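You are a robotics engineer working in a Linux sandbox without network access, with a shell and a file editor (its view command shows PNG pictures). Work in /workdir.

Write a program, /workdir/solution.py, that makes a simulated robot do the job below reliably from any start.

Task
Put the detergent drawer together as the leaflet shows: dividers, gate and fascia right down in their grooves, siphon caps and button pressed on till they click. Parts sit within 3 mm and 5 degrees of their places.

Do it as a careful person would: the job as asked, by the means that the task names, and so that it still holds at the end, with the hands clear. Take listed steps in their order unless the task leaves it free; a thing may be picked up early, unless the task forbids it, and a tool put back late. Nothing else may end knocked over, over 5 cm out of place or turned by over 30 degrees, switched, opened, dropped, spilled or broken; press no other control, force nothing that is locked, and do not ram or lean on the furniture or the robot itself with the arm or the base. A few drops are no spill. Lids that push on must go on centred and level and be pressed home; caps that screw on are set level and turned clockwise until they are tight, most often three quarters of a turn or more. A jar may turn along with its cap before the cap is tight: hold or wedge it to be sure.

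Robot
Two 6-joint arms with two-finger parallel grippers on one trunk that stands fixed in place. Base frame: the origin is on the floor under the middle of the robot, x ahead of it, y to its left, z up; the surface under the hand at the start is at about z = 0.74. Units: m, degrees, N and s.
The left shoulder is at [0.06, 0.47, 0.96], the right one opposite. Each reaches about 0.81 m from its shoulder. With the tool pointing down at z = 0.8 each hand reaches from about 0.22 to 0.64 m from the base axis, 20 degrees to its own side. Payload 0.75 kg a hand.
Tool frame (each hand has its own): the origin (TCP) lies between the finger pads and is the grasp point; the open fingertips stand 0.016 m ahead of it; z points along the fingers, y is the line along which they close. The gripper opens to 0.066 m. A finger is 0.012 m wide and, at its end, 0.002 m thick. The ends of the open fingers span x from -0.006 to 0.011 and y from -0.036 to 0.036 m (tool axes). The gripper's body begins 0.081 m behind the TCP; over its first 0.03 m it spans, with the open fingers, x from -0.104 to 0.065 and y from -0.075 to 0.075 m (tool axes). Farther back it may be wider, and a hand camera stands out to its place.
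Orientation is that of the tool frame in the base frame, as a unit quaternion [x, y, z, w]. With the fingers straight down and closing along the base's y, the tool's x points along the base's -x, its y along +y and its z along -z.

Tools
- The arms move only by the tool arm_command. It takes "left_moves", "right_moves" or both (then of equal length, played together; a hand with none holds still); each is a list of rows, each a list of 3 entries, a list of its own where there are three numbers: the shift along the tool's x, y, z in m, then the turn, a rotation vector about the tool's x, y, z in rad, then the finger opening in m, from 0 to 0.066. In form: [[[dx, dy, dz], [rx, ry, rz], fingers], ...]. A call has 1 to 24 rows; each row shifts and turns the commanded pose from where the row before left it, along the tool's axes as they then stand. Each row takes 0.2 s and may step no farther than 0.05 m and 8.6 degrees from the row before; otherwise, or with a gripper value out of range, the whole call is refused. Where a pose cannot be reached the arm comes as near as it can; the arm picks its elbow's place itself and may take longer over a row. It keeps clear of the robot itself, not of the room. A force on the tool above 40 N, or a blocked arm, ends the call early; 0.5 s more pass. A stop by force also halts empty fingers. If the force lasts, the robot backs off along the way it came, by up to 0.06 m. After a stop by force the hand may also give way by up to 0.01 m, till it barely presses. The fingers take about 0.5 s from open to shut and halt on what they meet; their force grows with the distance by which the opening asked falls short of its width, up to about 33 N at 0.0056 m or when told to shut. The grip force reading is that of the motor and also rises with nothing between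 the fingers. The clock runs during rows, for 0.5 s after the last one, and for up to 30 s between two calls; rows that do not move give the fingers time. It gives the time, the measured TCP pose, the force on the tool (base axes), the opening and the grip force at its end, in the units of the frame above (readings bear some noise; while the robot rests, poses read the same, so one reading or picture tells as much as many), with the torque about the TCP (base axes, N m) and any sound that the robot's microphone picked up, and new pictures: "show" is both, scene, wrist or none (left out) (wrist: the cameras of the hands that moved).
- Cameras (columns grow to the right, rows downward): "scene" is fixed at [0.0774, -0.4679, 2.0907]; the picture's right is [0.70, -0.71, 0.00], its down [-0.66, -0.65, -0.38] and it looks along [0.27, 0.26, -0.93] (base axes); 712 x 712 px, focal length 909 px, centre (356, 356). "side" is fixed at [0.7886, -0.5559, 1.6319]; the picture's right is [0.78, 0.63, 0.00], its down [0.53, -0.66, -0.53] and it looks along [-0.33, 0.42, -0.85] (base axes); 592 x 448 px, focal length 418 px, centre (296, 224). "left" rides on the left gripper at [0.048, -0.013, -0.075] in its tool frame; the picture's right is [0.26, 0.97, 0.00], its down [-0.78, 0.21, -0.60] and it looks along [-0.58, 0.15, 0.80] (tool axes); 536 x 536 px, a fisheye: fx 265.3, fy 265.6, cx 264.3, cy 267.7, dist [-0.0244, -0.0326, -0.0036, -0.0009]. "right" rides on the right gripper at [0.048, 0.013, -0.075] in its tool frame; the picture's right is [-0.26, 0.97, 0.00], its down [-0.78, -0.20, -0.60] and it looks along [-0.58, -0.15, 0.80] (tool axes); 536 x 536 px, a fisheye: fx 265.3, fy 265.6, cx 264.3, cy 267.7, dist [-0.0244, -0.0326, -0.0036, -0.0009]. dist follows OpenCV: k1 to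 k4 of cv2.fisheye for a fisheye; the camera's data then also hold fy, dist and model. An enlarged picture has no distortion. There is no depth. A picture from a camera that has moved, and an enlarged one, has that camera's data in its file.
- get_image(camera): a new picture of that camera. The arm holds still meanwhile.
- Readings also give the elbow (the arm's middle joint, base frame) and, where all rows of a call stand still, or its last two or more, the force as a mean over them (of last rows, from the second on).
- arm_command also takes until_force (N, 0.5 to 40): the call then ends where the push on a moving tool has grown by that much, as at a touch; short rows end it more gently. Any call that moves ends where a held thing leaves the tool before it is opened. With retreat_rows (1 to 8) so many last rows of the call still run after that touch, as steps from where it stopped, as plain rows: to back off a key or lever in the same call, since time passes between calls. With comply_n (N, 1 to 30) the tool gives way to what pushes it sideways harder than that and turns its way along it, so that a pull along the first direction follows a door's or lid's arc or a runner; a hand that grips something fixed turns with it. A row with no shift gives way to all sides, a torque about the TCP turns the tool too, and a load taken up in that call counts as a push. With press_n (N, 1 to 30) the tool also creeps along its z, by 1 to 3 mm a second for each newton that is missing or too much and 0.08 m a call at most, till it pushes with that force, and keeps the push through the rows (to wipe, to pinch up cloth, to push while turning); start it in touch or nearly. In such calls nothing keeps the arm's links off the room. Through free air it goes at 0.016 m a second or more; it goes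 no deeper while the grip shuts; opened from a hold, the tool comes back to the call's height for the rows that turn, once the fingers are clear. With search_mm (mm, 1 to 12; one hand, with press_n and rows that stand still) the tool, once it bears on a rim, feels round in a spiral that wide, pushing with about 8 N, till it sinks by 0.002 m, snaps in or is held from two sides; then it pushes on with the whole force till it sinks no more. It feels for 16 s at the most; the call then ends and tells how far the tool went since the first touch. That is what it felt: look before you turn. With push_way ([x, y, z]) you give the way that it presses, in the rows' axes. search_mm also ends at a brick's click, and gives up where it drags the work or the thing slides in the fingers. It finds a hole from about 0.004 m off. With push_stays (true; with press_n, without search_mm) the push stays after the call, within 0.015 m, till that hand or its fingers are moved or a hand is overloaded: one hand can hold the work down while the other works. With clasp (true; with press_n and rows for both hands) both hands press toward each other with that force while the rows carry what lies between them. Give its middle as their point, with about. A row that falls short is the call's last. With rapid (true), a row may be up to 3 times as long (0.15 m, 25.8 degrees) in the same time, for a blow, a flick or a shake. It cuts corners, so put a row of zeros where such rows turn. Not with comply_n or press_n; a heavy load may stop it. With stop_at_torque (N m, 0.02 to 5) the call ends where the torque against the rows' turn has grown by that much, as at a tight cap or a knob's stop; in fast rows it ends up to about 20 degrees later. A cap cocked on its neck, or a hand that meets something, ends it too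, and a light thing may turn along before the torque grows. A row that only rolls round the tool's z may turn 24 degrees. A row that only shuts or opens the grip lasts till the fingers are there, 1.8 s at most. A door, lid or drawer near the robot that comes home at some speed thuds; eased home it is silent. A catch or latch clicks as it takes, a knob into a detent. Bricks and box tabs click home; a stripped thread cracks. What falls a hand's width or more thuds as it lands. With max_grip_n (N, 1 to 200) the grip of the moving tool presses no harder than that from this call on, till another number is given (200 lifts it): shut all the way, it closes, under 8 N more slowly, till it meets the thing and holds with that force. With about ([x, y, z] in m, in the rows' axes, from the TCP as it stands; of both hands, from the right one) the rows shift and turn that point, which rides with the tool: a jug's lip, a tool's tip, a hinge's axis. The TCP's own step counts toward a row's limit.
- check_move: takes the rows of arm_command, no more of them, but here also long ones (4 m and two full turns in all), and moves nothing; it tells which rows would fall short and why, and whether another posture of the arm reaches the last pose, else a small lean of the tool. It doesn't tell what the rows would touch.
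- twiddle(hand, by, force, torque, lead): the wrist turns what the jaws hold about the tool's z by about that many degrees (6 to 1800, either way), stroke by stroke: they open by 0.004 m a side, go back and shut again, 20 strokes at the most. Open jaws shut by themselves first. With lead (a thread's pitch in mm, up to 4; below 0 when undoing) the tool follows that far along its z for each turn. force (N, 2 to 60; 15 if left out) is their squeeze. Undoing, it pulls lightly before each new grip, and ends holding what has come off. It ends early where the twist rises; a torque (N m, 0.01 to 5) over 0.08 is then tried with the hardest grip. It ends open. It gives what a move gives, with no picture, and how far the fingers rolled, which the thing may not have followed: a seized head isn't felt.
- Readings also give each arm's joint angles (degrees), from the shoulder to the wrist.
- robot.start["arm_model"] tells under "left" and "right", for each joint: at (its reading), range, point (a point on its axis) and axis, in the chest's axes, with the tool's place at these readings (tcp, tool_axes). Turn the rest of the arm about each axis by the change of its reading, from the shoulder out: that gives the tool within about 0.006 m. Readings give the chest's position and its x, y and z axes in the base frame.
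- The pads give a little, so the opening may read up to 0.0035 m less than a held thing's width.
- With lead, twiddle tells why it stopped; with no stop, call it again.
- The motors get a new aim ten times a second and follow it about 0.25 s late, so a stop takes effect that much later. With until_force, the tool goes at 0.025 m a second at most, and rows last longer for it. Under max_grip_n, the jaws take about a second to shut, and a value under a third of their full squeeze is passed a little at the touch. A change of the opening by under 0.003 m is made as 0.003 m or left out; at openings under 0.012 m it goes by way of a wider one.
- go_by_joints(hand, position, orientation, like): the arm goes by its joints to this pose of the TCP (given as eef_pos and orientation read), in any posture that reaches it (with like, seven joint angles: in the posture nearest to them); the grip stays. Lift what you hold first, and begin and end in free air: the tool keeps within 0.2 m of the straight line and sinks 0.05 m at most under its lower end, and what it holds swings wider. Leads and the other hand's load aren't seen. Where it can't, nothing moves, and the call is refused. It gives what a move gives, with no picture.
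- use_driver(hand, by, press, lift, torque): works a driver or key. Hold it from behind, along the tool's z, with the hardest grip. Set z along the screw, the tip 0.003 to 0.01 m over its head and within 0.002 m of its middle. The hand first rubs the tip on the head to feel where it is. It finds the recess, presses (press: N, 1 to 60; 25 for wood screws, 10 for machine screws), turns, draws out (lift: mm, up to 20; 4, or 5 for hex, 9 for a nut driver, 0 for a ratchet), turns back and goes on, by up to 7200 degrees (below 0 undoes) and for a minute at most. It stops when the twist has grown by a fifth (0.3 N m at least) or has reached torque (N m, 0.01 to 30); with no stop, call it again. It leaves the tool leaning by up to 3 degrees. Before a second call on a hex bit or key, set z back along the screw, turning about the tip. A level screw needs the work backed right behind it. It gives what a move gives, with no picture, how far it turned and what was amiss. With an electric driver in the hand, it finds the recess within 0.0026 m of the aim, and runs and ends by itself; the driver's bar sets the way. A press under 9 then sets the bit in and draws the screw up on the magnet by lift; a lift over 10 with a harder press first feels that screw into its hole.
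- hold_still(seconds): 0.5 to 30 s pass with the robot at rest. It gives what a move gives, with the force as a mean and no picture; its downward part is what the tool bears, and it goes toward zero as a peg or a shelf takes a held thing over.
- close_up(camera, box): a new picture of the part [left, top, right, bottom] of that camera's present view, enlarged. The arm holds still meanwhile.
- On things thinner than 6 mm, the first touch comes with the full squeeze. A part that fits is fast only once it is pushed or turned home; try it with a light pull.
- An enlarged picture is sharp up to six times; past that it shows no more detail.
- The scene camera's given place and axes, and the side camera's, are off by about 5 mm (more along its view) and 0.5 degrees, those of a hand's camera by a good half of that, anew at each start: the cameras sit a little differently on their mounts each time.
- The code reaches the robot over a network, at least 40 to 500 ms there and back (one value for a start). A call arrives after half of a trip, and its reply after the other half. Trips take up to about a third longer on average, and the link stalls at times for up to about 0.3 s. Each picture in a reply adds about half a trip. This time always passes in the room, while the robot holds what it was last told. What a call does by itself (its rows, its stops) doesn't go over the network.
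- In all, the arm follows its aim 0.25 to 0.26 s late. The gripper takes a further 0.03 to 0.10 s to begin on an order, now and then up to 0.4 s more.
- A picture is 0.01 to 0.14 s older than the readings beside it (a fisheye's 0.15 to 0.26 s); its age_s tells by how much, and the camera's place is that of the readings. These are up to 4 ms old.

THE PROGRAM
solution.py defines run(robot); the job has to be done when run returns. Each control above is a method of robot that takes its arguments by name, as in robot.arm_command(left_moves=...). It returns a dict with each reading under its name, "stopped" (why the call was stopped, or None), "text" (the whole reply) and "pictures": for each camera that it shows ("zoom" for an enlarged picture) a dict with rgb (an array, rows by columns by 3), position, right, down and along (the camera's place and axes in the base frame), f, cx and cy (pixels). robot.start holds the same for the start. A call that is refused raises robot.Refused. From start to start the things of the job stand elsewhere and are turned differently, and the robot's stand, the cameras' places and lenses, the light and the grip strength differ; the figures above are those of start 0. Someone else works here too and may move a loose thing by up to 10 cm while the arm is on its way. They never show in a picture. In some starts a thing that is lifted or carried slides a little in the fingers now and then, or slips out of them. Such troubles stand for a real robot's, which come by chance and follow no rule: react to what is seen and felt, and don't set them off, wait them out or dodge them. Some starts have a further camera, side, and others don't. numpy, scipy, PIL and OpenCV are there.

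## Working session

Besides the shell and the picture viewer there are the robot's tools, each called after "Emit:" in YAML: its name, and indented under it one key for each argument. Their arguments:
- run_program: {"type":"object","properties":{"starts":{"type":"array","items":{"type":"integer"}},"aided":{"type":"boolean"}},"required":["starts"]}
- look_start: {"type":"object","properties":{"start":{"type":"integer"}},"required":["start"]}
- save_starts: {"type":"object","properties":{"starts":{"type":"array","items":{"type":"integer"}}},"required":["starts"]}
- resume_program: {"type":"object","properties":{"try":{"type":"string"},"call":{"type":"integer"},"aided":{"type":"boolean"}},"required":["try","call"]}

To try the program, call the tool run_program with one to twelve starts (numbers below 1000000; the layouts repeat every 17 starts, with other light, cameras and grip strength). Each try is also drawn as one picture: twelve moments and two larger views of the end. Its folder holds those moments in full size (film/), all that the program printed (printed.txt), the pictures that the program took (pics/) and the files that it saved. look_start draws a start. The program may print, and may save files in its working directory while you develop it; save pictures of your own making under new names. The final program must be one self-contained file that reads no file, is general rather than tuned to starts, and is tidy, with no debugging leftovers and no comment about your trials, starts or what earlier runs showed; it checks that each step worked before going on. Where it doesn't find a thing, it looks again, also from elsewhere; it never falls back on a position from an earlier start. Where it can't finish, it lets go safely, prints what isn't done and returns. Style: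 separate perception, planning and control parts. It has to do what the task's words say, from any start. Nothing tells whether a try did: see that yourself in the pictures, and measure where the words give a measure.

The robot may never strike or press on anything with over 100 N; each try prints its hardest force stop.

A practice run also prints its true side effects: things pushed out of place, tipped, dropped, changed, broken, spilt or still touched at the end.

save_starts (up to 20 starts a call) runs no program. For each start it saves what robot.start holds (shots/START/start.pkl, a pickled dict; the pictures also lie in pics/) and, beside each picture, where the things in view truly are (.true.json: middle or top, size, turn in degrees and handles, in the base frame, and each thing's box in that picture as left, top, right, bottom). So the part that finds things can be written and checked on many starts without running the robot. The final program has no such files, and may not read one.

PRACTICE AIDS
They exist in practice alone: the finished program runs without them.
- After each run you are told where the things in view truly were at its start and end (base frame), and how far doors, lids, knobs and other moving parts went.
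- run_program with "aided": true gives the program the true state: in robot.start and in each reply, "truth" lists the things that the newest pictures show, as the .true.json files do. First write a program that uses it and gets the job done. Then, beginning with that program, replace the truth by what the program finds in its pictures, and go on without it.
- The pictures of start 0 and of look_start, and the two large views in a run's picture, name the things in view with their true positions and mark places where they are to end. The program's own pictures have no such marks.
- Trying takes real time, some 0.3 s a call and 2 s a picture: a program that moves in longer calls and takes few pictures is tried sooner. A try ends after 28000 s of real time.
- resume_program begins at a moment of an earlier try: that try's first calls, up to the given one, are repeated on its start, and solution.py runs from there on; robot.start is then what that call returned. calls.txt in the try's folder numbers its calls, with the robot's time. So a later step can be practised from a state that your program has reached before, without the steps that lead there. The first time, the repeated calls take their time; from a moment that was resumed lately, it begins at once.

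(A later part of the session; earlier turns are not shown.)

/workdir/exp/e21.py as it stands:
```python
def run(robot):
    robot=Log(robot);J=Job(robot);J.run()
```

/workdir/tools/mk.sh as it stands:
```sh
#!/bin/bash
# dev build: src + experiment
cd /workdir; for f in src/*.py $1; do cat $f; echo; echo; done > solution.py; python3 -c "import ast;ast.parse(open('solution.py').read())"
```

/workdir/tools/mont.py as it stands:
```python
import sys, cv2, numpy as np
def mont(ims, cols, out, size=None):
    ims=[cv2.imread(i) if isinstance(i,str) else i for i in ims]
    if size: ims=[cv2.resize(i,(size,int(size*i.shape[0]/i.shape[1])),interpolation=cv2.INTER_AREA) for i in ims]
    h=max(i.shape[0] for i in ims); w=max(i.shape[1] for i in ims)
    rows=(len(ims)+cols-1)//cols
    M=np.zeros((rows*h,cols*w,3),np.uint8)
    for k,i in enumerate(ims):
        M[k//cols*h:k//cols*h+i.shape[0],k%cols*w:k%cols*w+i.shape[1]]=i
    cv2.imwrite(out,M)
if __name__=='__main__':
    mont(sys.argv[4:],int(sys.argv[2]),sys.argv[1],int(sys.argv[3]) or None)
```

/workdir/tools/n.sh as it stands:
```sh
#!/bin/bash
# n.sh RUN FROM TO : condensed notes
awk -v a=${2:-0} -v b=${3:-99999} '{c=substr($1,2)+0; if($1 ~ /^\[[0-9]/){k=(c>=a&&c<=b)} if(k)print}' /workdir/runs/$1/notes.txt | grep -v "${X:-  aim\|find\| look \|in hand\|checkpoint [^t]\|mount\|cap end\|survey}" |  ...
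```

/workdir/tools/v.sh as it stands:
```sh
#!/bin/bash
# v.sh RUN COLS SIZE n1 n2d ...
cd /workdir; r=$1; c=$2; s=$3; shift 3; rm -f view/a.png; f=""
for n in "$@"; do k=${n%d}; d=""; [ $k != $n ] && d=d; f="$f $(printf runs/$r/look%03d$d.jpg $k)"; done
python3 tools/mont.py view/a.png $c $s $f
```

```bash
cd /workdir && cat > tools/tries.py <<'E'
import sys,glob,re,collections
tot=collections.defaultdict(list)
for pat in sys.argv[1:]:
  for f in sorted(glob.glob('/workdir/runs/%s*/notes.txt'%pat)):
    n=0;row=[];tr=[];t=0
    for l in open(f):
        m=re.match(r'\[\d+ (\d+)s\] (.*)',l)
        if not m: continue
        t=int(m[1]);s=m[2]
        if s.startswith('try '): n=int(s.split()[1])
        if s.startswith('checkpoint done'): row.append(n);tot[s[16:]].append(n);n=0
        if s.startswith('TROUBLE'): tr.append(s[8:70])
    print(f.split('/')[-2],row,t,tr)
for k,v in tot.items(): print(k,sorted(collections.Counter(v).items()))
E
python3 tools/tries.py 045 047 049 053 | cut -c1-250
```

```text
045_start103 [1, 1, 1, 1, 2, 1, 1, 1] 1560 ['the left arm was stopped: stopped in row 10 (left hand): the h', 'the fingers do not get to the fascia', 'the fingers do not get to the fascia', 'there is no way to get the fascia to its place', 'there is 
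045_start106 [1, 1, 1, 1, 1, 1, 1, 1, 1] 1184 []
045_start108 [1, 1, 1, 2, 1, 1, 1, 1, 1] 1264 []
045_start109 [1, 1, 1, 1, 1, 1, 1, 1, 1] 1183 []
045_start113 [2, 1, 1, 1, 1, 1, 1, 1, 1] 1163 []
045_start114 [1, 2, 2, 1, 1, 1, 1, 1, 1] 1418 ['the short divider is not where it was', 'the short divider is not where it was']
045_start117 [1, 1, 1, 1, 1, 1, 1, 1, 1] 1390 ['the fascia is not where it was']
045_start118 [1, 1, 1, 1, 1, 1, 1, 1] 1274 ['the left arm was stopped: stopped in row 20 (left hand): the h', 'there is no way to get the fascia to its place', 'there is no way to get the fascia to its place', 'there is no way to get the fascia to it
047_start120 [1, 2, 1, 1, 1, 1, 1, 1, 1] 999 []
047_start121 [1, 1, 1, 1, 1, 1, 1, 1, 1] 913 []
047_start122 [1, 1, 1, 2, 1, 1, 1, 1, 2] 1186 ['the right arm was stopped: out of reach']
047_start123 [2, 1, 1, 1, 1, 1, 1, 1, 1] 1102 ['there is no way to get the fascia to its place']
047_start124 [1, 1, 2, 2, 1, 1, 1, 2, 1] 1392 []
047_start125 [1, 2, 1, 1, 1, 1, 1, 1, 1] 1185 ['the cap is not where it was']
047_start126 [1, 1, 1, 1, 1, 1, 1, 1, 1] 933 []
047_start127 [9, 1, 1, 1, 1, 1, 1, 1, 1] 1328 ['the long divider does not enter its guide']
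049_start128 [2, 1, 1, 1, 1, 1, 1, 1] 1369 ['the cap is not where it was', 'there is no way to get the fascia to its place', 'the fascia is not where it was', 'there is no way to get the fascia to its place', 'there is no way to get the fascia to its
049_start129 [] 1172 ['the right arm was stopped: stopped in row 17 (right hand): the', 'the long divider is not where it was', 'there is no way to get the long divider to its place', 'there is no way to get the long divider to its place', 'there is 
049_start130 [1, 1, 1, 1, 1, 1, 1, 1, 1] 1067 ['the cap is not where it was']
049_start131 [1, 1, 1, 1, 1, 1, 1, 1, 1] 1155 []
049_start132 [1, 1, 1, 1, 1, 1, 1, 1, 1] 1068 []
049_start133 [1, 1, 1, 2, 1, 1, 1, 1, 1] 1174 ['the button is not where it was']
049_start134 [1, 1, 1, 1, 1, 1, 1, 1, 2] 1026 []
049_start135 [1, 1, 1, 1, 1, 1, 1, 1, 1] 1217 ['the left arm was stopped: stopped in row 6 (left hand): the he']
053_start136 [1, 1, 1, 1, 1, 1, 1, 2, 1] 959 []
053_start137 [1, 1, 1, 1, 1, 1, 2, 9, 1] 1349 ['the button does not enter its guide']
053_start138 [1, 1, 1, 1, 1, 1, 2, 1, 1] 1041 []
053_start139 [1, 1, 1, 2, 1, 1, 1, 2, 2] 1541 ['the right arm was stopped: out of reach', 'the right arm was stopped: out of reach', 'the right arm was stopped: out of reach', 'the cap is not where it was']
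053_start140 [1, 1, 1, 1, 1, 1, 1, 1, 2] 1027 []
053_start141 [1, 1, 1, 1, 1, 1, 1, 1, 1] 1189 []
053_start142 [1, 1, 2, 1, 1, 1, 1, 1, 1] 1118 []
053_start143 [1, 1, 1, 1, 1, 1, 1, 2, 1] 1024 []
long divider [(1, 27), (2, 3), (9, 1)]
short divider [(1, 56), (2, 6)]
gate [(1, 26), (2, 5)]
cap [(1, 61), (2, 1)]
cover [(1, 29), (2, 2)]
button [(1, 26), (2, 4), (9, 1)]
fascia [(1, 24), (2, 4)]
```

```bash
cd /workdir && tools/mk.sh exp/e21.py
```

```text
(no output)
```

Emit:
run_program:
  starts: [144,145,146,147,148,149,150,151]

```text
start 144: the program ran to its end; ended at 958 s after 492 calls; force stops 0; side effects: none; picture: runs/055_start144/film.png
truly, at the start (base frame, m): detergent drawer middle [0.449, -0.003, 0.764], turned -99.0 degrees; long divider middle [0.477, -0.29, 0.771], turned -88.0 degrees; short divider middle [0.42, 0.249, 0.771], turned -89.0 degrees; short divider middle [0.42, 0.184, 0.771], turned -89.0 degrees; liquid gate middle [0.31, 0.215, 0.776], turned -89.0 degrees; softener cover middle [0.393, -0.221, 0.759], turned 90.0 degrees; drawer fascia middle [0.369, 0.316, 0.784], turned -89.0 degrees; siphon cap middle [0.295, -0.18, 0.757], turned -47.0 degrees; siphon cap middle [0.297, -0.282, 0.757], turned 143.0 degrees; release button middle [0.404, -0.402, 0.757], turned -68.0 degrees; divider board middle [0.37, 0.254, 0.75], turned -89.0 degrees; siphon board middle [0.392, -0.293, 0.751], turned -88.0 degrees; drawer leaflet middle [0.679, 0.008, 0.873], turned -92.0 degrees
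truly, at the end (base frame, m): detergent drawer middle [0.34, 0.002, 0.764], turned -90.0 degrees; long divider middle [0.34, 0.002, 0.766], turned -90.0 degrees; short divider middle [0.368, -0.036, 0.766], turned 90.0 degrees; short divider middle [0.368, 0.038, 0.766], turned -90.0 degrees; liquid gate middle [0.312, 0.012, 0.771], turned -90.0 degrees; softener cover middle [0.368, -0.036, 0.792], turned -90.0 degrees; drawer fascia middle [0.34, 0.12, 0.775], turned -90.0 degrees; siphon cap middle [0.368, 0.001, 0.766], turned -80.0 degrees; siphon cap middle [0.368, -0.073, 0.766], turned -111.0 degrees; release button middle [0.312, -0.097, 0.785], turned -90.0 degrees; divider board middle [0.37, 0.254, 0.75], turned -89.0 degrees
The drawer is put together.

start 145: the program ran to its end; ended at 1043 s after 458 calls; force stops 0; side effects: none; picture: runs/055_start145/film.png
truly, at the start (base frame, m): detergent drawer middle [0.43, -0.045, 0.764], turned 8.0 degrees; long divider middle [0.508, -0.289, 0.771], turned -78.0 degrees; short divider middle [0.498, 0.25, 0.771], turned -94.0 degrees; short divider middle [0.494, 0.185, 0.771], turned -94.0 degrees; liquid gate middle [0.386, 0.224, 0.776], turned -94.0 degrees; softener cover middle [0.43, -0.305, 0.759], turned -78.0 degrees; drawer fascia middle [0.419, 0.356, 0.784], turned 152.0 degrees; siphon cap middle [0.33, -0.282, 0.757], turned 70.0 degrees; siphon cap middle [0.299, -0.351, 0.753], turned -148.0 degrees; release button middle [0.334, -0.401, 0.757], turned 134.0 degrees; divider board middle [0.449, 0.258, 0.75], turned -94.0 degrees; siphon board middle [0.425, -0.306, 0.751], turned -78.0 degrees; drawer leaflet middle [0.705, 0.06, 0.873], turned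 -90.0 degrees; yellow t-shirt middle [0.675, 0.514, 0.775], its own corners (two of the hem, then the upper outer ends) [[0.68, 0.594, 0.742], [0.698, 0.518, 0.741], [0.577, 0.497, 0.741], [0.748, 0.574, 0.743]], the middle of its top edge [0.622, 0.422, 0.742], 17% lying open
truly, at the end (base frame, m): detergent drawer middle [0.393, -0.029, 0.764], turned -61.0 degrees; long divider middle [0.393, -0.029, 0.766], turned -61.0 degrees; short divider middle [0.401, 0.016, 0.766], turned 119.0 degrees; short divider middle [0.436, -0.049, 0.766], turned 119.0 degrees; liquid gate middle [0.364, -0.034, 0.771], turned -61.0 degrees; softener cover middle [0.437, -0.049, 0.792], turned -61.0 degrees; drawer fascia middle [0.336, 0.074, 0.775], turned -61.0 degrees; siphon cap middle [0.454, -0.081, 0.766], turned -63.0 degrees; siphon cap middle [0.418, -0.017, 0.767], turned -160.0 degrees; release button middle [0.416, -0.129, 0.785], turned -62.0 degrees
the button is not where it was
The drawer is put together.

start 146: the program ran to its end; ended at 1121 s after 478 calls; force stops 0; side effects: none; picture: runs/055_start146/film.png
truly, at the start (base frame, m): detergent drawer middle [0.51, 0.023, 0.764], turned -89.0 degrees; long divider middle [0.557, -0.276, 0.771], turned -102.0 degrees; short divider middle [0.539, 0.27, 0.771], turned -90.0 degrees; short divider middle [0.539, 0.205, 0.771], turned -90.0 degrees; liquid gate middle [0.429, 0.238, 0.776], turned -90.0 degrees; softener cover middle [0.478, -0.259, 0.759], turned -102.0 degrees; drawer fascia middle [0.49, 0.338, 0.784], turned -90.0 degrees; siphon cap middle [0.399, -0.202, 0.757], turned 140.0 degrees; siphon cap middle [0.404, -0.243, 0.769], turned -102.0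 degrees; release button middle [0.357, -0.31, 0.757], turned -87.0 degrees; divider board middle [0.489, 0.275, 0.75], turned -90.0 degrees; siphon board middle [0.473, -0.258, 0.751], turned -102.0 degrees; drawer leaflet middle [0.744, 0.02, 0.873], turned -94.0 degrees
truly, at the end (base frame, m): detergent drawer middle [0.399, 0.015, 0.764], turned -99.0 degrees; long divider middle [0.399, 0.015, 0.766], turned -99.0 degrees; short divider middle [0.421, -0.027, 0.766], turned 81.0 degrees; short divider middle [0.433, 0.046, 0.766], turned -99.0 degrees; liquid gate middle [0.373, 0.029, 0.771], turned -99.0 degrees; softener cover middle [0.421, -0.028, 0.792], turned -99.0 degrees; drawer fascia middle [0.418, 0.131, 0.775], turned -99.0 degrees; siphon cap middle [0.415, -0.064, 0.766], turned -79.0 degrees; siphon cap middle [0.427, 0.009, 0.766], turned 124.0 degrees; release button middle [0.356, -0.079, 0.785], turned -99.0 degrees
the right arm was stopped: stopped in row 7 (right hand): the held thing left the tool; the commanded pose is now the measured one
The drawer is put together.

start 147: the program ran to its end; ended at 281 s after 209 calls; force stops 0; side effects: dd shell is still touched; dd wall is still touched; picture: runs/055_start147/film.png
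truly, at the start (base frame, m): detergent drawer middle [0.471, -0.011, 0.764], turned 179.0 degrees; long divider middle [0.592, -0.314, 0.771], turned -90.0 degrees; short divider middle [0.519, 0.193, 0.771], turned -99.0 degrees; short divider middle [0.509, 0.129, 0.771], turned -99.0 degrees; liquid gate middle [0.405, 0.179, 0.776], turned -99.0 degrees; softener cover middle [0.523, -0.445, 0.759], turned 89.0 degrees; drawer fascia middle [0.481, 0.268, 0.784], turned -99.0 degrees; siphon cap middle [0.423, -0.225, 0.757], turned -19.0 degrees; siphon cap middle [0.368, -0.289, 0.757], turned -37.0 degrees; release button middle [0.369, -0.415, 0.757], turned -147.0 degrees; divider board middle [0.471, 0.206, 0.75], turned -99.0 degrees; yellow t-shirt middle [0.725, 0.464, 0.775], its own corners (two of the hem, then the upper outer ends) [[0.73, 0.544, 0.742], [0.748, 0.468, 0.741], [0.627, 0.447, 0.741], [0.798, 0.524, 0.743]], the middle of its top edge [0.672, 0.372, 0.742], 17% lying open
truly, at the end (base frame, m): detergent drawer middle [0.062, -0.21, 0.857], turned -87.0 degrees; long divider middle [0.057, -0.177, 1.031], turned -88.0 degrees; short divider middle [0.519, 0.193, 0.771], turned -99.0 degrees; short divider middle [0.509, 0.129, 0.771], turned -99.0 degrees; liquid gate middle [0.405, 0.179, 0.776], turned -99.0 degrees; softener cover middle [0.523, -0.445, 0.759], turned 89.0 degrees; drawer fascia middle [0.481, 0.268, 0.784], turned -99.0 degrees; siphon cap middle [0.423, -0.225, 0.757], turned -19.0 degrees; siphon cap middle [0.368, -0.289, 0.757], turned -37.0 degrees; release button middle [0.369, -0.415, 0.757], turned -147.0 degrees
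the right arm was stopped: stopped in row 10 (right hand): the held thing left the tool; the commanded pose is now the measured one
the drawer is not where it was
the drawer is not to be seen
the drawer is not to be seen
the drawer is not to be seen
the drawer is not to be seen
the drawer is not to be seen
the drawer is not to be seen
the drawer is not to be seen
the drawer is not to be seen
the drawer is not to be seen
the drawer is not to be seen
the drawer is not to be seen
the drawer is not to be seen
Not done: long divider, short divider, short divider, gate, cap, cap, cover, button, fascia

start 148: the program ran to its end; ended at 1063 s after 514 calls; force stops 0; side effects: none; picture: runs/055_start148/film.png
truly, at the start (base frame, m): detergent drawer middle [0.432, -0.045, 0.764], turned -161.0 degrees; long divider middle [0.51, -0.375, 0.771], turned -97.0 degrees; short divider middle [0.455, 0.22, 0.771], turned -96.0 degrees; short divider middle [0.448, 0.155, 0.771], turned -96.0 degrees; liquid gate middle [0.342, 0.199, 0.776], turned -96.0 degrees; softener cover middle [0.431, -0.366, 0.759], turned -97.0 degrees; drawer fascia middle [0.412, 0.292, 0.784], turned -96.0 degrees; siphon cap middle [0.393, -0.26, 0.757], turned -11.0 degrees; siphon cap middle [0.311, -0.288, 0.756], turned 157.0 degrees; release button middle [0.346, -0.476, 0.757], turned -44.0 degrees; divider board middle [0.406, 0.23, 0.75], turned -96.0 degrees; siphon board middle [0.426, -0.365, 0.751], turned -97.0 degrees
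truly, at the end (base frame, m): detergent drawer middle [0.366, -0.036, 0.764], turned -93.0 degrees; long divider middle [0.365, -0.037, 0.766], turned -93.0 degrees; short divider middle [0.391, -0.076, 0.766], turned 87.0 degrees; short divider middle [0.395, -0.002, 0.766], turned -93.0 degrees; liquid gate middle [0.338, -0.025, 0.771], turned 86.0 degrees; softener cover middle [0.392, -0.077, 0.792], turned -93.0 degrees; drawer fascia middle [0.372, 0.081, 0.775], turned -93.0 degrees; siphon cap middle [0.394, -0.039, 0.766], turned -13.0 degrees; siphon cap middle [0.389, -0.113, 0.766], turned 19.0 degrees; release button middle [0.332, -0.134, 0.785], turned -93.0 degrees
the cover is not where it was
The drawer is put together.

start 149: the program ran to its end; ended at 1072 s after 497 calls; force stops 0; side effects: none; picture: runs/055_start149/film.png
truly, at the start (base frame, m): detergent drawer middle [0.432, -0.08, 0.764], turned 166.0 degrees; long divider middle [0.524, -0.315, 0.771], turned -91.0 degrees; short divider middle [0.444, 0.247, 0.771], turned -93.0 degrees; short divider middle [0.44, 0.182, 0.771], turned -93.0 degrees; liquid gate middle [0.332, 0.22, 0.776], turned -93.0 degrees; softener cover middle [0.444, -0.314, 0.759], turned -91.0 degrees; drawer fascia middle [0.398, 0.317, 0.784], turned -93.0 degrees; siphon cap middle [0.31, -0.241, 0.754], turned -161.0 degrees; siphon cap middle [0.37, -0.288, 0.757], turned -69.0 degrees; release button middle [0.367, -0.459, 0.748], turned 130.0 degrees; divider board middle [0.394, 0.255, 0.75], turned -93.0 degrees; siphon board middle [0.439, -0.313, 0.751], turned -91.0 degrees; drawer leaflet middle [0.732, 0.031, 0.873], turned -80.0 degrees
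truly, at the end (base frame, m): detergent drawer middle [0.357, -0.05, 0.764], turned -96.0 degrees; long divider middle [0.357, -0.049, 0.766], turned -96.0 degrees; short divider middle [0.388, -0.016, 0.766], turned 84.0 degrees; short divider middle [0.381, -0.09, 0.766], turned -96.0 degrees; liquid gate middle [0.329, -0.037, 0.771], turned -95.0 degrees; softener cover middle [0.381, -0.089, 0.792], turned -96.0 degrees; drawer fascia middle [0.368, 0.068, 0.775], turned -96.0 degrees; siphon cap middle [0.377, -0.127, 0.766], turned -114.0 degrees; siphon cap middle [0.385, -0.053, 0.766], turned -31.0 degrees; release button middle [0.319, -0.145, 0.785], turned -96.0 degrees
The drawer is put together.

start 150: the program ran to its end; ended at 1205 s after 559 calls; force stops 0; side effects: none; picture: runs/055_start150/film.png
truly, at the start (base frame, m): detergent drawer middle [0.561, -0.127, 0.764], turned -165.0 degrees; long divider middle [0.629, -0.443, 0.771], turned -94.0 degrees; short divider middle [0.591, 0.116, 0.771], turned -92.0 degrees; short divider middle [0.589, 0.051, 0.771], turned -92.0 degrees; liquid gate middle [0.48, 0.086, 0.776], turned -92.0 degrees; softener cover middle [0.549, -0.437, 0.759], turned -94.0 degrees; drawer fascia middle [0.566, 0.29, 0.754], turned 67.0 degrees; siphon cap middle [0.41, -0.364, 0.748], turned 176.0 degrees; siphon cap middle [0.473, -0.431, 0.769], turned -94.0 degrees; release button middle [0.518, -0.584, 0.748], turned -16.0 degrees; divider board middle [0.541, 0.122, 0.75], turned -92.0 degrees; siphon board middle [0.544, -0.437, 0.751], turned -94.0 degrees
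truly, at the end (base frame, m): detergent drawer middle [0.51, -0.095, 0.764], turned 7.0 degrees; long divider middle [0.51, -0.095, 0.766], turned 7.0 degrees; short divider middle [0.47, -0.071, 0.766], turned -174.0 degrees; short divider middle [0.544, -0.062, 0.766], turned -174.0 degrees; liquid gate middle [0.503, -0.124, 0.771], turned -173.0 degrees; softener cover middle [0.545, -0.062, 0.792], turned 7.0 degrees; drawer fascia middle [0.393, -0.108, 0.775], turned 7.0 degrees; siphon cap middle [0.581, -0.058, 0.766], turned 48.0 degrees; siphon cap middle [0.507, -0.067, 0.766], turned 136.0 degrees; release button middle [0.611, -0.111, 0.785], turned 6.0 degrees
the fascia is not where it was
The drawer is put together.

start 151: the program ran to its end; ended at 1156 s after 503 calls; force stops 0; side effects: none; picture: runs/055_start151/film.png
truly, at the start (base frame, m): detergent drawer middle [0.479, -0.132, 0.764], turned 39.0 degrees; long divider middle [0.552, -0.422, 0.771], turned -91.0 degrees; short divider middle [0.53, 0.155, 0.771], turned -93.0 degrees; short divider middle [0.527, 0.09, 0.771], turned -93.0 degrees; liquid gate middle [0.419, 0.127, 0.776], turned -93.0 degrees; softener cover middle [0.476, -0.445, 0.759], turned 91.0 degrees; drawer fascia middle [0.467, 0.273, 0.784], turned 68.0 degrees; siphon cap middle [0.359, -0.31, 0.757], turned 107.0 degrees; siphon cap middle [0.357, -0.404, 0.757], turned 38.0 degrees; release button middle [0.354, -0.495, 0.757], turned 47.0 degrees; divider board middle [0.481, 0.162, 0.75], turned -93.0 degrees; siphon board middle [0.449, -0.401, 0.751], turned -87.0 degrees
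truly, at the end (base frame, m): detergent drawer middle [0.383, -0.093, 0.764], turned -92.0 degrees; long divider middle [0.383, -0.093, 0.766], turned -92.0 degrees; short divider middle [0.412, -0.058, 0.766], turned 88.0 degrees; liquid gate middle [0.355, -0.082, 0.771], turned 88.0 degrees; softener cover middle [0.41, -0.133, 0.792], turned 88.0 degrees; drawer fascia middle [0.386, 0.024, 0.775], turned -92.0 degrees; siphon cap middle [0.408, -0.169, 0.766], turned 129.0 degrees; siphon cap middle [0.411, -0.095, 0.766], turned 97.0 degrees; release button middle [0.352, -0.192, 0.785], turned -91.0 degrees
The drawer is put together.
```

```bash
cd /workdir; X='in hand|find ' W=170 tools/n.sh 055_start147 15 135 | cut -c1-170 | head -120; python3 tools/tries.py 055 | cut -c1-200
```

```text
[20 20s] find drawer 0.66 [ 0.47 -0.01 0.76] [-0. -0. 1.]
[20 20s] find siphon board 0.39 [0.47 0.22 0.75] [-0. 0. 1.]
[20 20s] find divider board 0.57 [0.47 0.21 0.75] [-0. 0. 1.]
[20 20s] find siphon board 0.53 [ 0.48 -0.34 0.75] [0. 0. 1.]
[20 20s] find drawer 0.68 [ 0.46 -0.01 0.76] [-0. -0. 1.]
[20 20s] find siphon board 0.55 [ 0.48 -0.34 0.75] [0. 0. 1.]
[20 20s] find divider board 0.57 [0.47 0.21 0.75] [-0. 0. 1.]
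[20 20s] find leaflet 0.68 [0.75 0. 0.87] [-0. -0. 1.]
[20 20s] find cover 0.79 [ 0.52 -0.44 0.76] [-0. 0. 1.]
[20 20s] find gate 0.73 [0.4 0.18 0.78] [-0. -0.02 1. ]
[20 20s] find cap 0.8 [ 0.36 -0.29 0.76] [-1. 0.06 0.03]
[20 20s] find cap 0.69 [ 0.42 -0.22 0.76] [-1. -0.09 -0.01]
[20 20s] find button 0.55 [ 0.36 -0.41 0.76] [-0.99 -0.1 0.12]
[20 20s] find fascia 0.47 [0.48 0.27 0.79] [ 0. -0. 1.]
[20 20s] find long divider 0.72 [ 0.59 -0.31 0.77] [0.01 0.01 1. ]
[20 20s] find short divider 0.58 [0.5 0.13 0.77] [-0. -0.01 1. ]
[20 20s] find short divider 0.58 [0.52 0.2 0.77] [-0.03 -0.08 1. ]
[20 20s] survey [('drawer', (0.68)), ('divider board', (0.57)), ('siphon board', (0.55)), ('leaflet', (0.68)), ('cover', (0.79)), ('gate', (0.73)), ('cap', (0.8)), ('cap'
[20 20s] checkpoint surveyed
[20 20s] next long divider -1.9 -1.9 best -1.1
[24 62s] look 1 [ 0.69 -7.83 0.39 -0.63 -0.61 -3.15] sipho:0.69 cover:0.77 cap:0.55 cap:0.62 butto:0.47 long :0.82
[24 62s] take long divider right -1.95 lean 15.0 [62.52 0. 41.04] 0.003 0.013
[27 68s] look 2 [-0.39 -0.09 0.1 -0.44 -0.19 -0.15] sipho:0.61 cover:0.70 long :0.69
[28 71s] aim [ 0.87 -0.48 1.82 0.12 -0.46 -0.25] [-0.6 1.1 2. ]
[29 71s] look 3 [ 0.11 0.07 0.12 -0.06 0.04 0.02] sipho:0.62 cover:0.70 long :0.68
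[30 74s] aim [ 0.04 -0.77 -1.27 -0.11 0.35 -0.01] [2.4 0. 2.1]
[31 75s] gripped [-0.92 -0.08 0.76] 0.001
[32 78s] STOPPED right stopped in row 10 (right hand): the held thing left the tool; the commanded pose is now the measured one [-1. -0.1 -1. ] []
[32 78s] TROUBLE the right arm was stopped: stopped in row 10 (right hand): the held thing left the tool; the commanded pose is now the measured one
[32 78s] checkpoint trouble
[46 94s] find siphon board 0.56 [ 0.48 -0.34 0.75] [-0. 0. 1.]
[46 94s] find divider board 0.56 [0.47 0.21 0.75] [-0. -0. 1.]
[46 94s] find leaflet 0.73 [0.75 0. 0.87] [-0. -0.01 1. ]
[46 94s] find cover 0.8 [ 0.52 -0.44 0.76] [-0. 0. 1.]
[46 94s] find gate 0.72 [0.4 0.18 0.78] [-0. -0.02 1. ]
[46 94s] find cap 0.78 [ 0.36 -0.29 0.76] [-1. 0.07 0.03]
[46 94s] find cap 0.7 [ 0.42 -0.22 0.76] [-1. 0.08 0.03]
[46 94s] find button 0.55 [ 0.36 -0.41 0.76] [-0.99 -0.09 0.14]
[46 94s] find fascia 0.46 [0.48 0.27 0.79] [ 0. -0. 1.]
[46 94s] find long divider 0.76 [ 0.59 -0.32 0.77] [0.01 0.01 1. ]
[46 94s] find short divider 0.58 [0.5 0.13 0.77] [-0. -0.01 1. ]
[46 94s] find short divider 0.6 [0.52 0.2 0.77] [0.04 0.09 0.99]
[46 94s] survey [('drawer', (0.69)), ('divider board', (0.56)), ('siphon board', (0.56)), ('leaflet', (0.73)), ('cover', (0.8)), ('gate', (0.72)), ('cap', (0.78)), ('cap'
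[46 94s] next long divider -2.1 -2.1 best -1.1
[50 132s] look 4 [ 0.65 1.56 -0.63 0.27 0.23 0.07] drawe:0.32 divid:0.37 sipho:0.54 cover:0.69 long :0.58 fasci:0.43
[50 132s] faces [0.44 0.61] -0.07 0.0
[50 132s] take long divider right -2.08 lean 23.0 [58.09 0. 42.54] 0.003 0.013
[53 139s] look 5 [ 0.57 -0.64 0.15 -0.51 0.09 0.15] sipho:0.63 cover:0.58 long :0.54
[54 143s] aim [ 0.27 -0.32 -0.36 0.08 -0.03 -0.31] [1.1 0.1 1.5]
[55 143s] look 6 [-0.04 -0.27 0.14 -0.15 -0.05 0.13] sipho:0.61 cover:0.63 long :0.47
[56 145s] aim [ 0.63 -0.36 0.66 -0.05 -0.01 0.38] [0.5 0.1 1.7]
[57 147s] gripped [-0.11 -0.63 -1.12] 0.001
[60 149s] in hand [0. 0. 0. 0. 0. 0.]
[60 149s] slid in hand [-0.81 0. -2.78]
[60 149s] look 7 [-0.23 0.4 0.17 0.26 0.07 -0.04] sipho:0.54 cover:0.67 cap:0.38 long :0.52
[62 160s] checkpoint hover
[63 160s] in hand [0. 0. 0. 0. 0. 0.]
[63 160s] look 8 [-0.26 1.46 0.89 0.45 0.3 -0.26] drawe:0.56 divid:0.80 sipho:0.74 cover:0.59 cap:0.62 long :0.40 short:0.43 short:0.42
[63 160s] rel [-7.42 -3.05 29.98 -7.37 -4.27 34.31] 12.0
[63 160s] try 1 [111.5 0. 0. ] False
[64 164s] aim [ 0.55 0.11 0.74 -0.1 -0.03 -0.11] [1.3 1.6 1.2]
[65 164s] look 9 [ 0. 0.16 0.19 -0.06 0.04 -0.04] drawe:0.52 divid:0.80 sipho:0.80 long :0.36 short:0.53
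[65 164s] rel [-6.59 -0.07 6.83 -6.51 -0.59 12.68] 0.8
[66 167s] aim [-1.22 0.79 -0.25 -0.14 -0.1 0.45] [1.6 1.9 2.3]
[67 169s] aim [-1.15 0.38 0.51 -0.09 0.12 0.22] [1.4 2.3 2.4]
[68 171s] aim [-1.49 0.7 0.21 0.09 0.01 -0.09] [0.5 2. 1.9]
[69 173s] aim [ 1.38 0.18 0.43 0.29 -0.1 0.07] [1. 2. 2.4]
[70 173s] look 10 [-0.12 -0.16 -0.16 -0.04 0.01 -0.02] drawe:0.51 divid:0.82 sipho:0.75 long :0.35 short:0.47
[70 173s] rel [-2.88 0.16 2.96 -2.8 0.41 9.14] 1.1
[72 176s] in hand [0. 0. 0. 0. 0. 0.]
[72 176s] look 11 [ 0.06 -0.05 -0.02 -0.06 0.05 0.02] drawe:0.50 divid:0.81 sipho:0.81 long :0.39 short:0.43
[72 176s] rel [ 0.01 0.05 -5.74 0.17 0.25 2.72] 1.2
[74 179s] look 12 [ 0.03 -0.13 -0.03 0.01 -0.03 -0.05] drawe:0.49 divid:0.80 sipho:0.81 long :0.39 short:0.45
[74 179s] rel [-0.03 0.06 -6.81 0.15 0.11 2.19] 1.8
[76 181s] look 13 [ 0.09 -0.16 0.04 0.06 0.05 0.05] drawe:0.47 divid:0.81 sipho:0.81 long :0.37 short:0.39
[76 181s] rel [-0.04 0.06 -7.54 0.16 0.03 1.89] 2.2
[78 182s] look 14 [ 0.07 -0.03 0.1 -0.08 -0. 0.03] drawe:0.49 divid:0.82 sipho:0.78 long :0.40 short:0.39
[78 182s] rel [-0.1 0.06 -8.84 0.15 -0.26 1.51] 3.0
[81 187s] in hand [0. 0. 0. 0. 0. 0.]
[81 187s] look 15 [ 0.7 0.37 0.33 0.05 -0.72 0.13] drawe:0.19 divid:0.82 sipho:0.70 long :0.36 short:0.60
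[81 187s] TROUBLE the drawer is not where it was
[81 187s] checkpoint trouble
[97 200s] TROUBLE the drawer is not to be seen
[97 200s] checkpoint trouble
[111 200s] TROUBLE the drawer is not to be seen
[111 200s] checkpoint trouble
[119 200s] TROUBLE the drawer is not to be seen
[119 200s] checkpoint trouble
[127 200s] TROUBLE the drawer is not to be seen
[127 200s] checkpoint trouble
055_start144 [1, 1, 3, 1, 1, 1, 1, 1, 1] 955 []
055_start145 [1, 1, 1, 1, 1, 1, 1, 1, 1] 1038 ['the button is not where it was']
055_start146 [1, 1, 1, 1, 1, 1, 1, 1, 1] 1117 ['the right arm was stopped: stopped in row 7 (right hand): the ']
055_start147 [] 200 ['the right arm was stopped: stopped in row 10 (right hand): the', 'the drawer is not where it was', 'the drawer is not to be seen', 'the drawer is not to be seen', 'the drawer is 
055_start148 [1, 1, 1, 1, 1, 1, 1, 1, 1] 1061 ['the cover is not where it was']
055_start149 [1, 1, 1, 1, 1, 1, 1, 1, 1] 1070 []
055_start150 [1, 1, 1, 2, 1, 1, 1, 1, 1] 1203 ['the fascia is not where it was']
055_start151 [1, 1, 1, 1, 1, 1, 1, 1, 2] 1150 []
long divider [(1, 7)]
short divider [(1, 13), (3, 1)]
gate [(1, 6), (2, 1)]
cap [(1, 14)]
cover [(1, 7)]
button [(1, 7)]
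fascia [(1, 6), (2, 1)]
```

View /workdir/runs/055_start147/film.png

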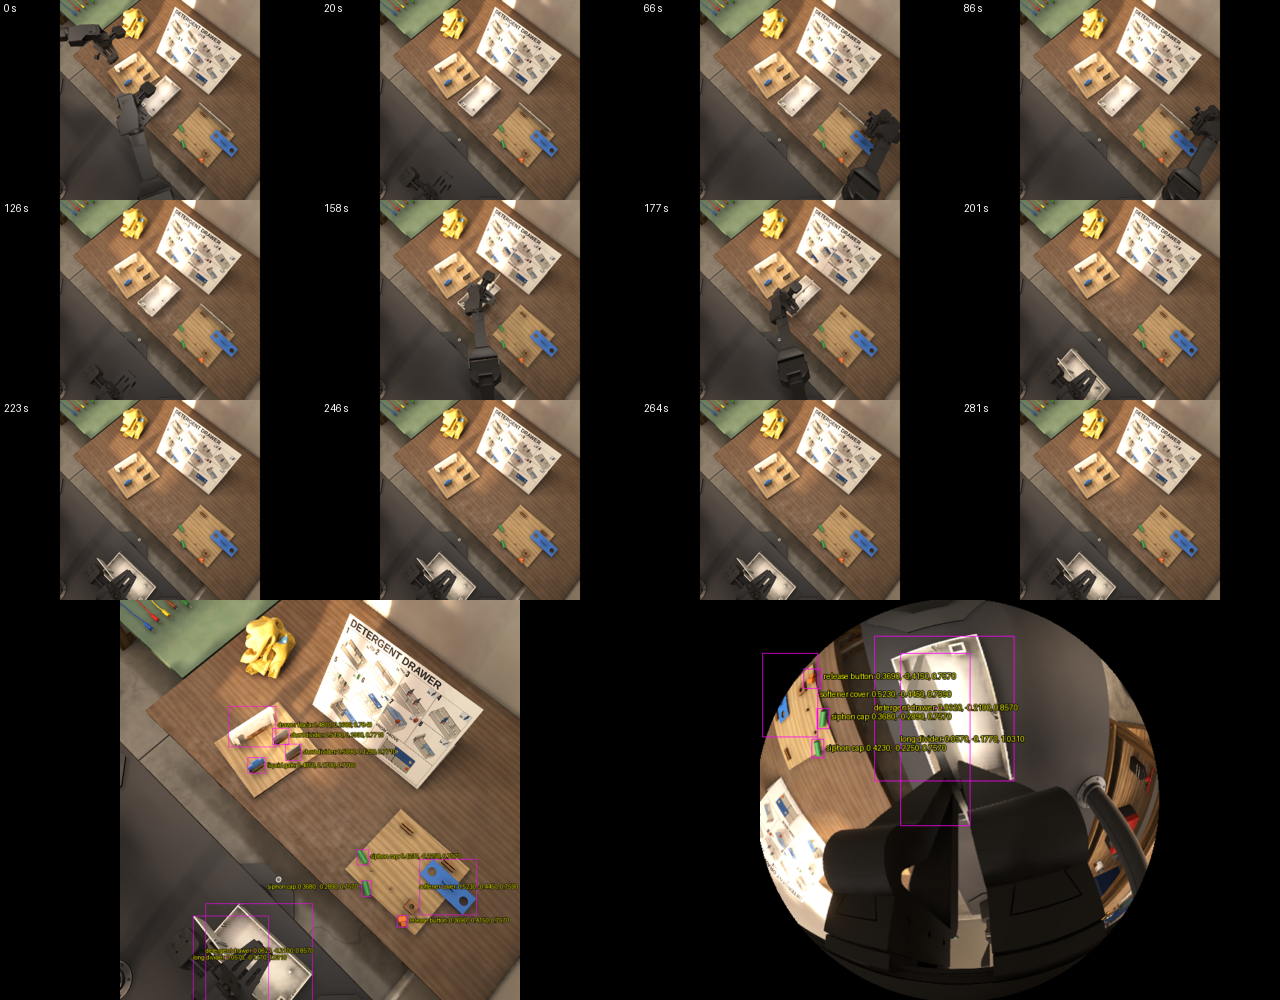

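```bash
cd /workdir && tools/v.sh 055_start147 3 640 8 10 11 13 14 15; grep -E "try |rel |TROUBLE|set down|take |down " runs/047_start127/notes.txt | head -70 | cut -c1-90 | awk '/try /{printf "\n%s ",$0;next} /rel /{sub(/.*rel /,"");printf "%s | ",substr($0,1,38);next} {printf "\n%s",$0}' | cut -c1-330
```

```text
[23 62s] take long divider right -1.7 lean 16.0 [18.52  0.   41.04] 0.003 0.01300000000000[-6.43 -4.48 30.64 -6.39 -5.67 26.41]  | 
[37 90s] try 1 [111.5   0.    0. ] False [-6.85  0.03  7.9  -6.8  -0.57 12.55]  | [-4.66 -0.01  2.05 -4.55  0.2   9.14]  | [ 1.34 -0.31 -8.36  1.46 -0.64 -1.1 ]  | [ 1.34  0.12 -8.64  1.49  0.42 -0.51]  | [-7.29  0.93 31.21 -7.24  0.06 36.08]  | 
[53 118s] try 2 [111.5   0.    0. ] True [-7.09 -0.61  6.54 -7.03 -1.25 11.77]  | [-3.65  0.03  3.94 -3.61  0.21  8.07]  | [ 1.52 -0.27 -7.78  1.62 -1.58 -1.03]  | [ 1.49  0.13 -7.27  1.63 -0.2   0.63]  | [-3.25 -0.2  29.77 -3.2   0.18 34.39]  | 
[69 149s] try 3 [111.5   0.    0. ] True [-6.42 -1.65  7.03 -6.29 -1.83 14.68]  | [-1.71 -1.09  3.35 -1.66 -2.    7.99]  | [ 1.47 -0.3  -8.35  1.61 -3.31 -1.05]  | [ 1.36  0.01 -8.57  1.53 -1.87 -0.09]  | [-8.15  1.86 31.82 -8.1   1.   36.73]  | 
[85 178s] try 4 [111.5   0.    0. ] True [-10.14   3.02  11.99 -10.03   2.87  1 | [-5.95  1.74  2.52 -5.89  1.33  7.54]  | [-2.33  0.46 -8.7  -2.19 -0.36 -0.88]  | [-7.11 -1.31 30.09 -7.07 -1.51 34.45]  | 
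[100 207s] try 5 [111.5   0.    0. ] True [-9.93  0.14 10.64 -9.88 -0.67 15.28]  | [-5.52 -0.21 -2.89 -5.46 -0.75  2.26]  | [-6.16 -1.67  2.39 -6.03 -1.14 10.11]  | [-2.76 -1.91 -9.09 -2.53 -1.6   1.06]  | [-3.92  1.75 30.85 -3.88  2.1  35.13]  | 
[120 246s] try 6 [111.5   0.    0. ] True [-6.02  1.08 10.74 -5.95  1.13 16.36]  | [-1.65  0.82  0.43 -1.56  0.38  6.52]  | [ 1.83  0.19 -8.12  1.97 -0.87 -0.15]  | [-4.09 -2.67 30.17 -4.07 -3.9  33.31]  | 
[134 273s] try 7 [111.5   0.    0. ] True [-5.25 -2.94  8.83 -4.99 -2.56 19.49]  | [-0.31 -2.75  3.96 -0.29 -3.19  6.9 ]  | [ 8.97 -3.68  2.12  9.29 -4.52 -9.96]  | [ 10.17  -2.01   1.16  10.58  -1.6  -1 | [ 10.33  -2.04   1.08  10.81  -0.93 -1 | [  9.91  -1.69   1.04  10.4   -0.39 -1 | [-10.07   1.9   31.86 -10.03   0.82  3 | 
[158 313s] try 8 [111.5   0.    0. ] True [-9.89  2.46  9.21 -9.86  2.76 13.12]  | [-7.84  1.64  1.43 -7.77  2.14  7.05]  | [-2.18  2.53 -7.   -2.06  2.75  0.32]  | [-2.39  3.4  -6.61 -2.27  3.85  0.74]  | [-2.94  3.89 -7.12 -2.76  4.03  1.73]  | 
[179 353s] TROUBLE the long divider does not enter its guide[-4.45  1.19 33.71 -4.09  0.26 21.09]  | 
[196 404s] try 9 [111.5   0.    0. ] True [-5.35 -0.96  3.81 -5.31 -1.63  7.79]  | [-4.67 -0.58  2.85 -4.6  -0.09  8.27]  | [ 1.62 -0.04 -8.34  1.7  -1.29 -2.42]  | 
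[206 424s] down 0.0005[ -0.15  -0.02 -42.49  -0.15   0.03 -4 | 
[217 461s] take short divider left -2.46 lean 22.0 [ 5.27 -0.   40.4 ] 0.003 0.01300000000[-2.31 -7.09 31.1  -1.95 -6.91 35.48]  | 
[231 494s] try 1 [ 0.  26.5  0. ] False [ 1.5  -9.66  6.25  1.37 -9.43 11.17]  | [ 0.68 -4.61  3.97  0.59 -4.48  7.66]  | [ 0.07 -0.4  -9.3   0.68 -0.18 -4.54]  | 
[239 509s] down 0.0005[  0.13   0.19 -43.01   0.07   0.19 -4 | 
[248 545s] take drawer right -6.64 lean 0.0 [113.5  25.2  46. ] 0.003 0.013000000000000001
[266 592s] take short divider left -1.99 lean 6.0 [ 3.69 -0.   41.57] 0.003 0.013000000000[ 1.75 -9.47 31.14  2.11 -9.26 35.74]  | 
[281 630s] try 1 [ 0.  26.5  0. ] False 
```

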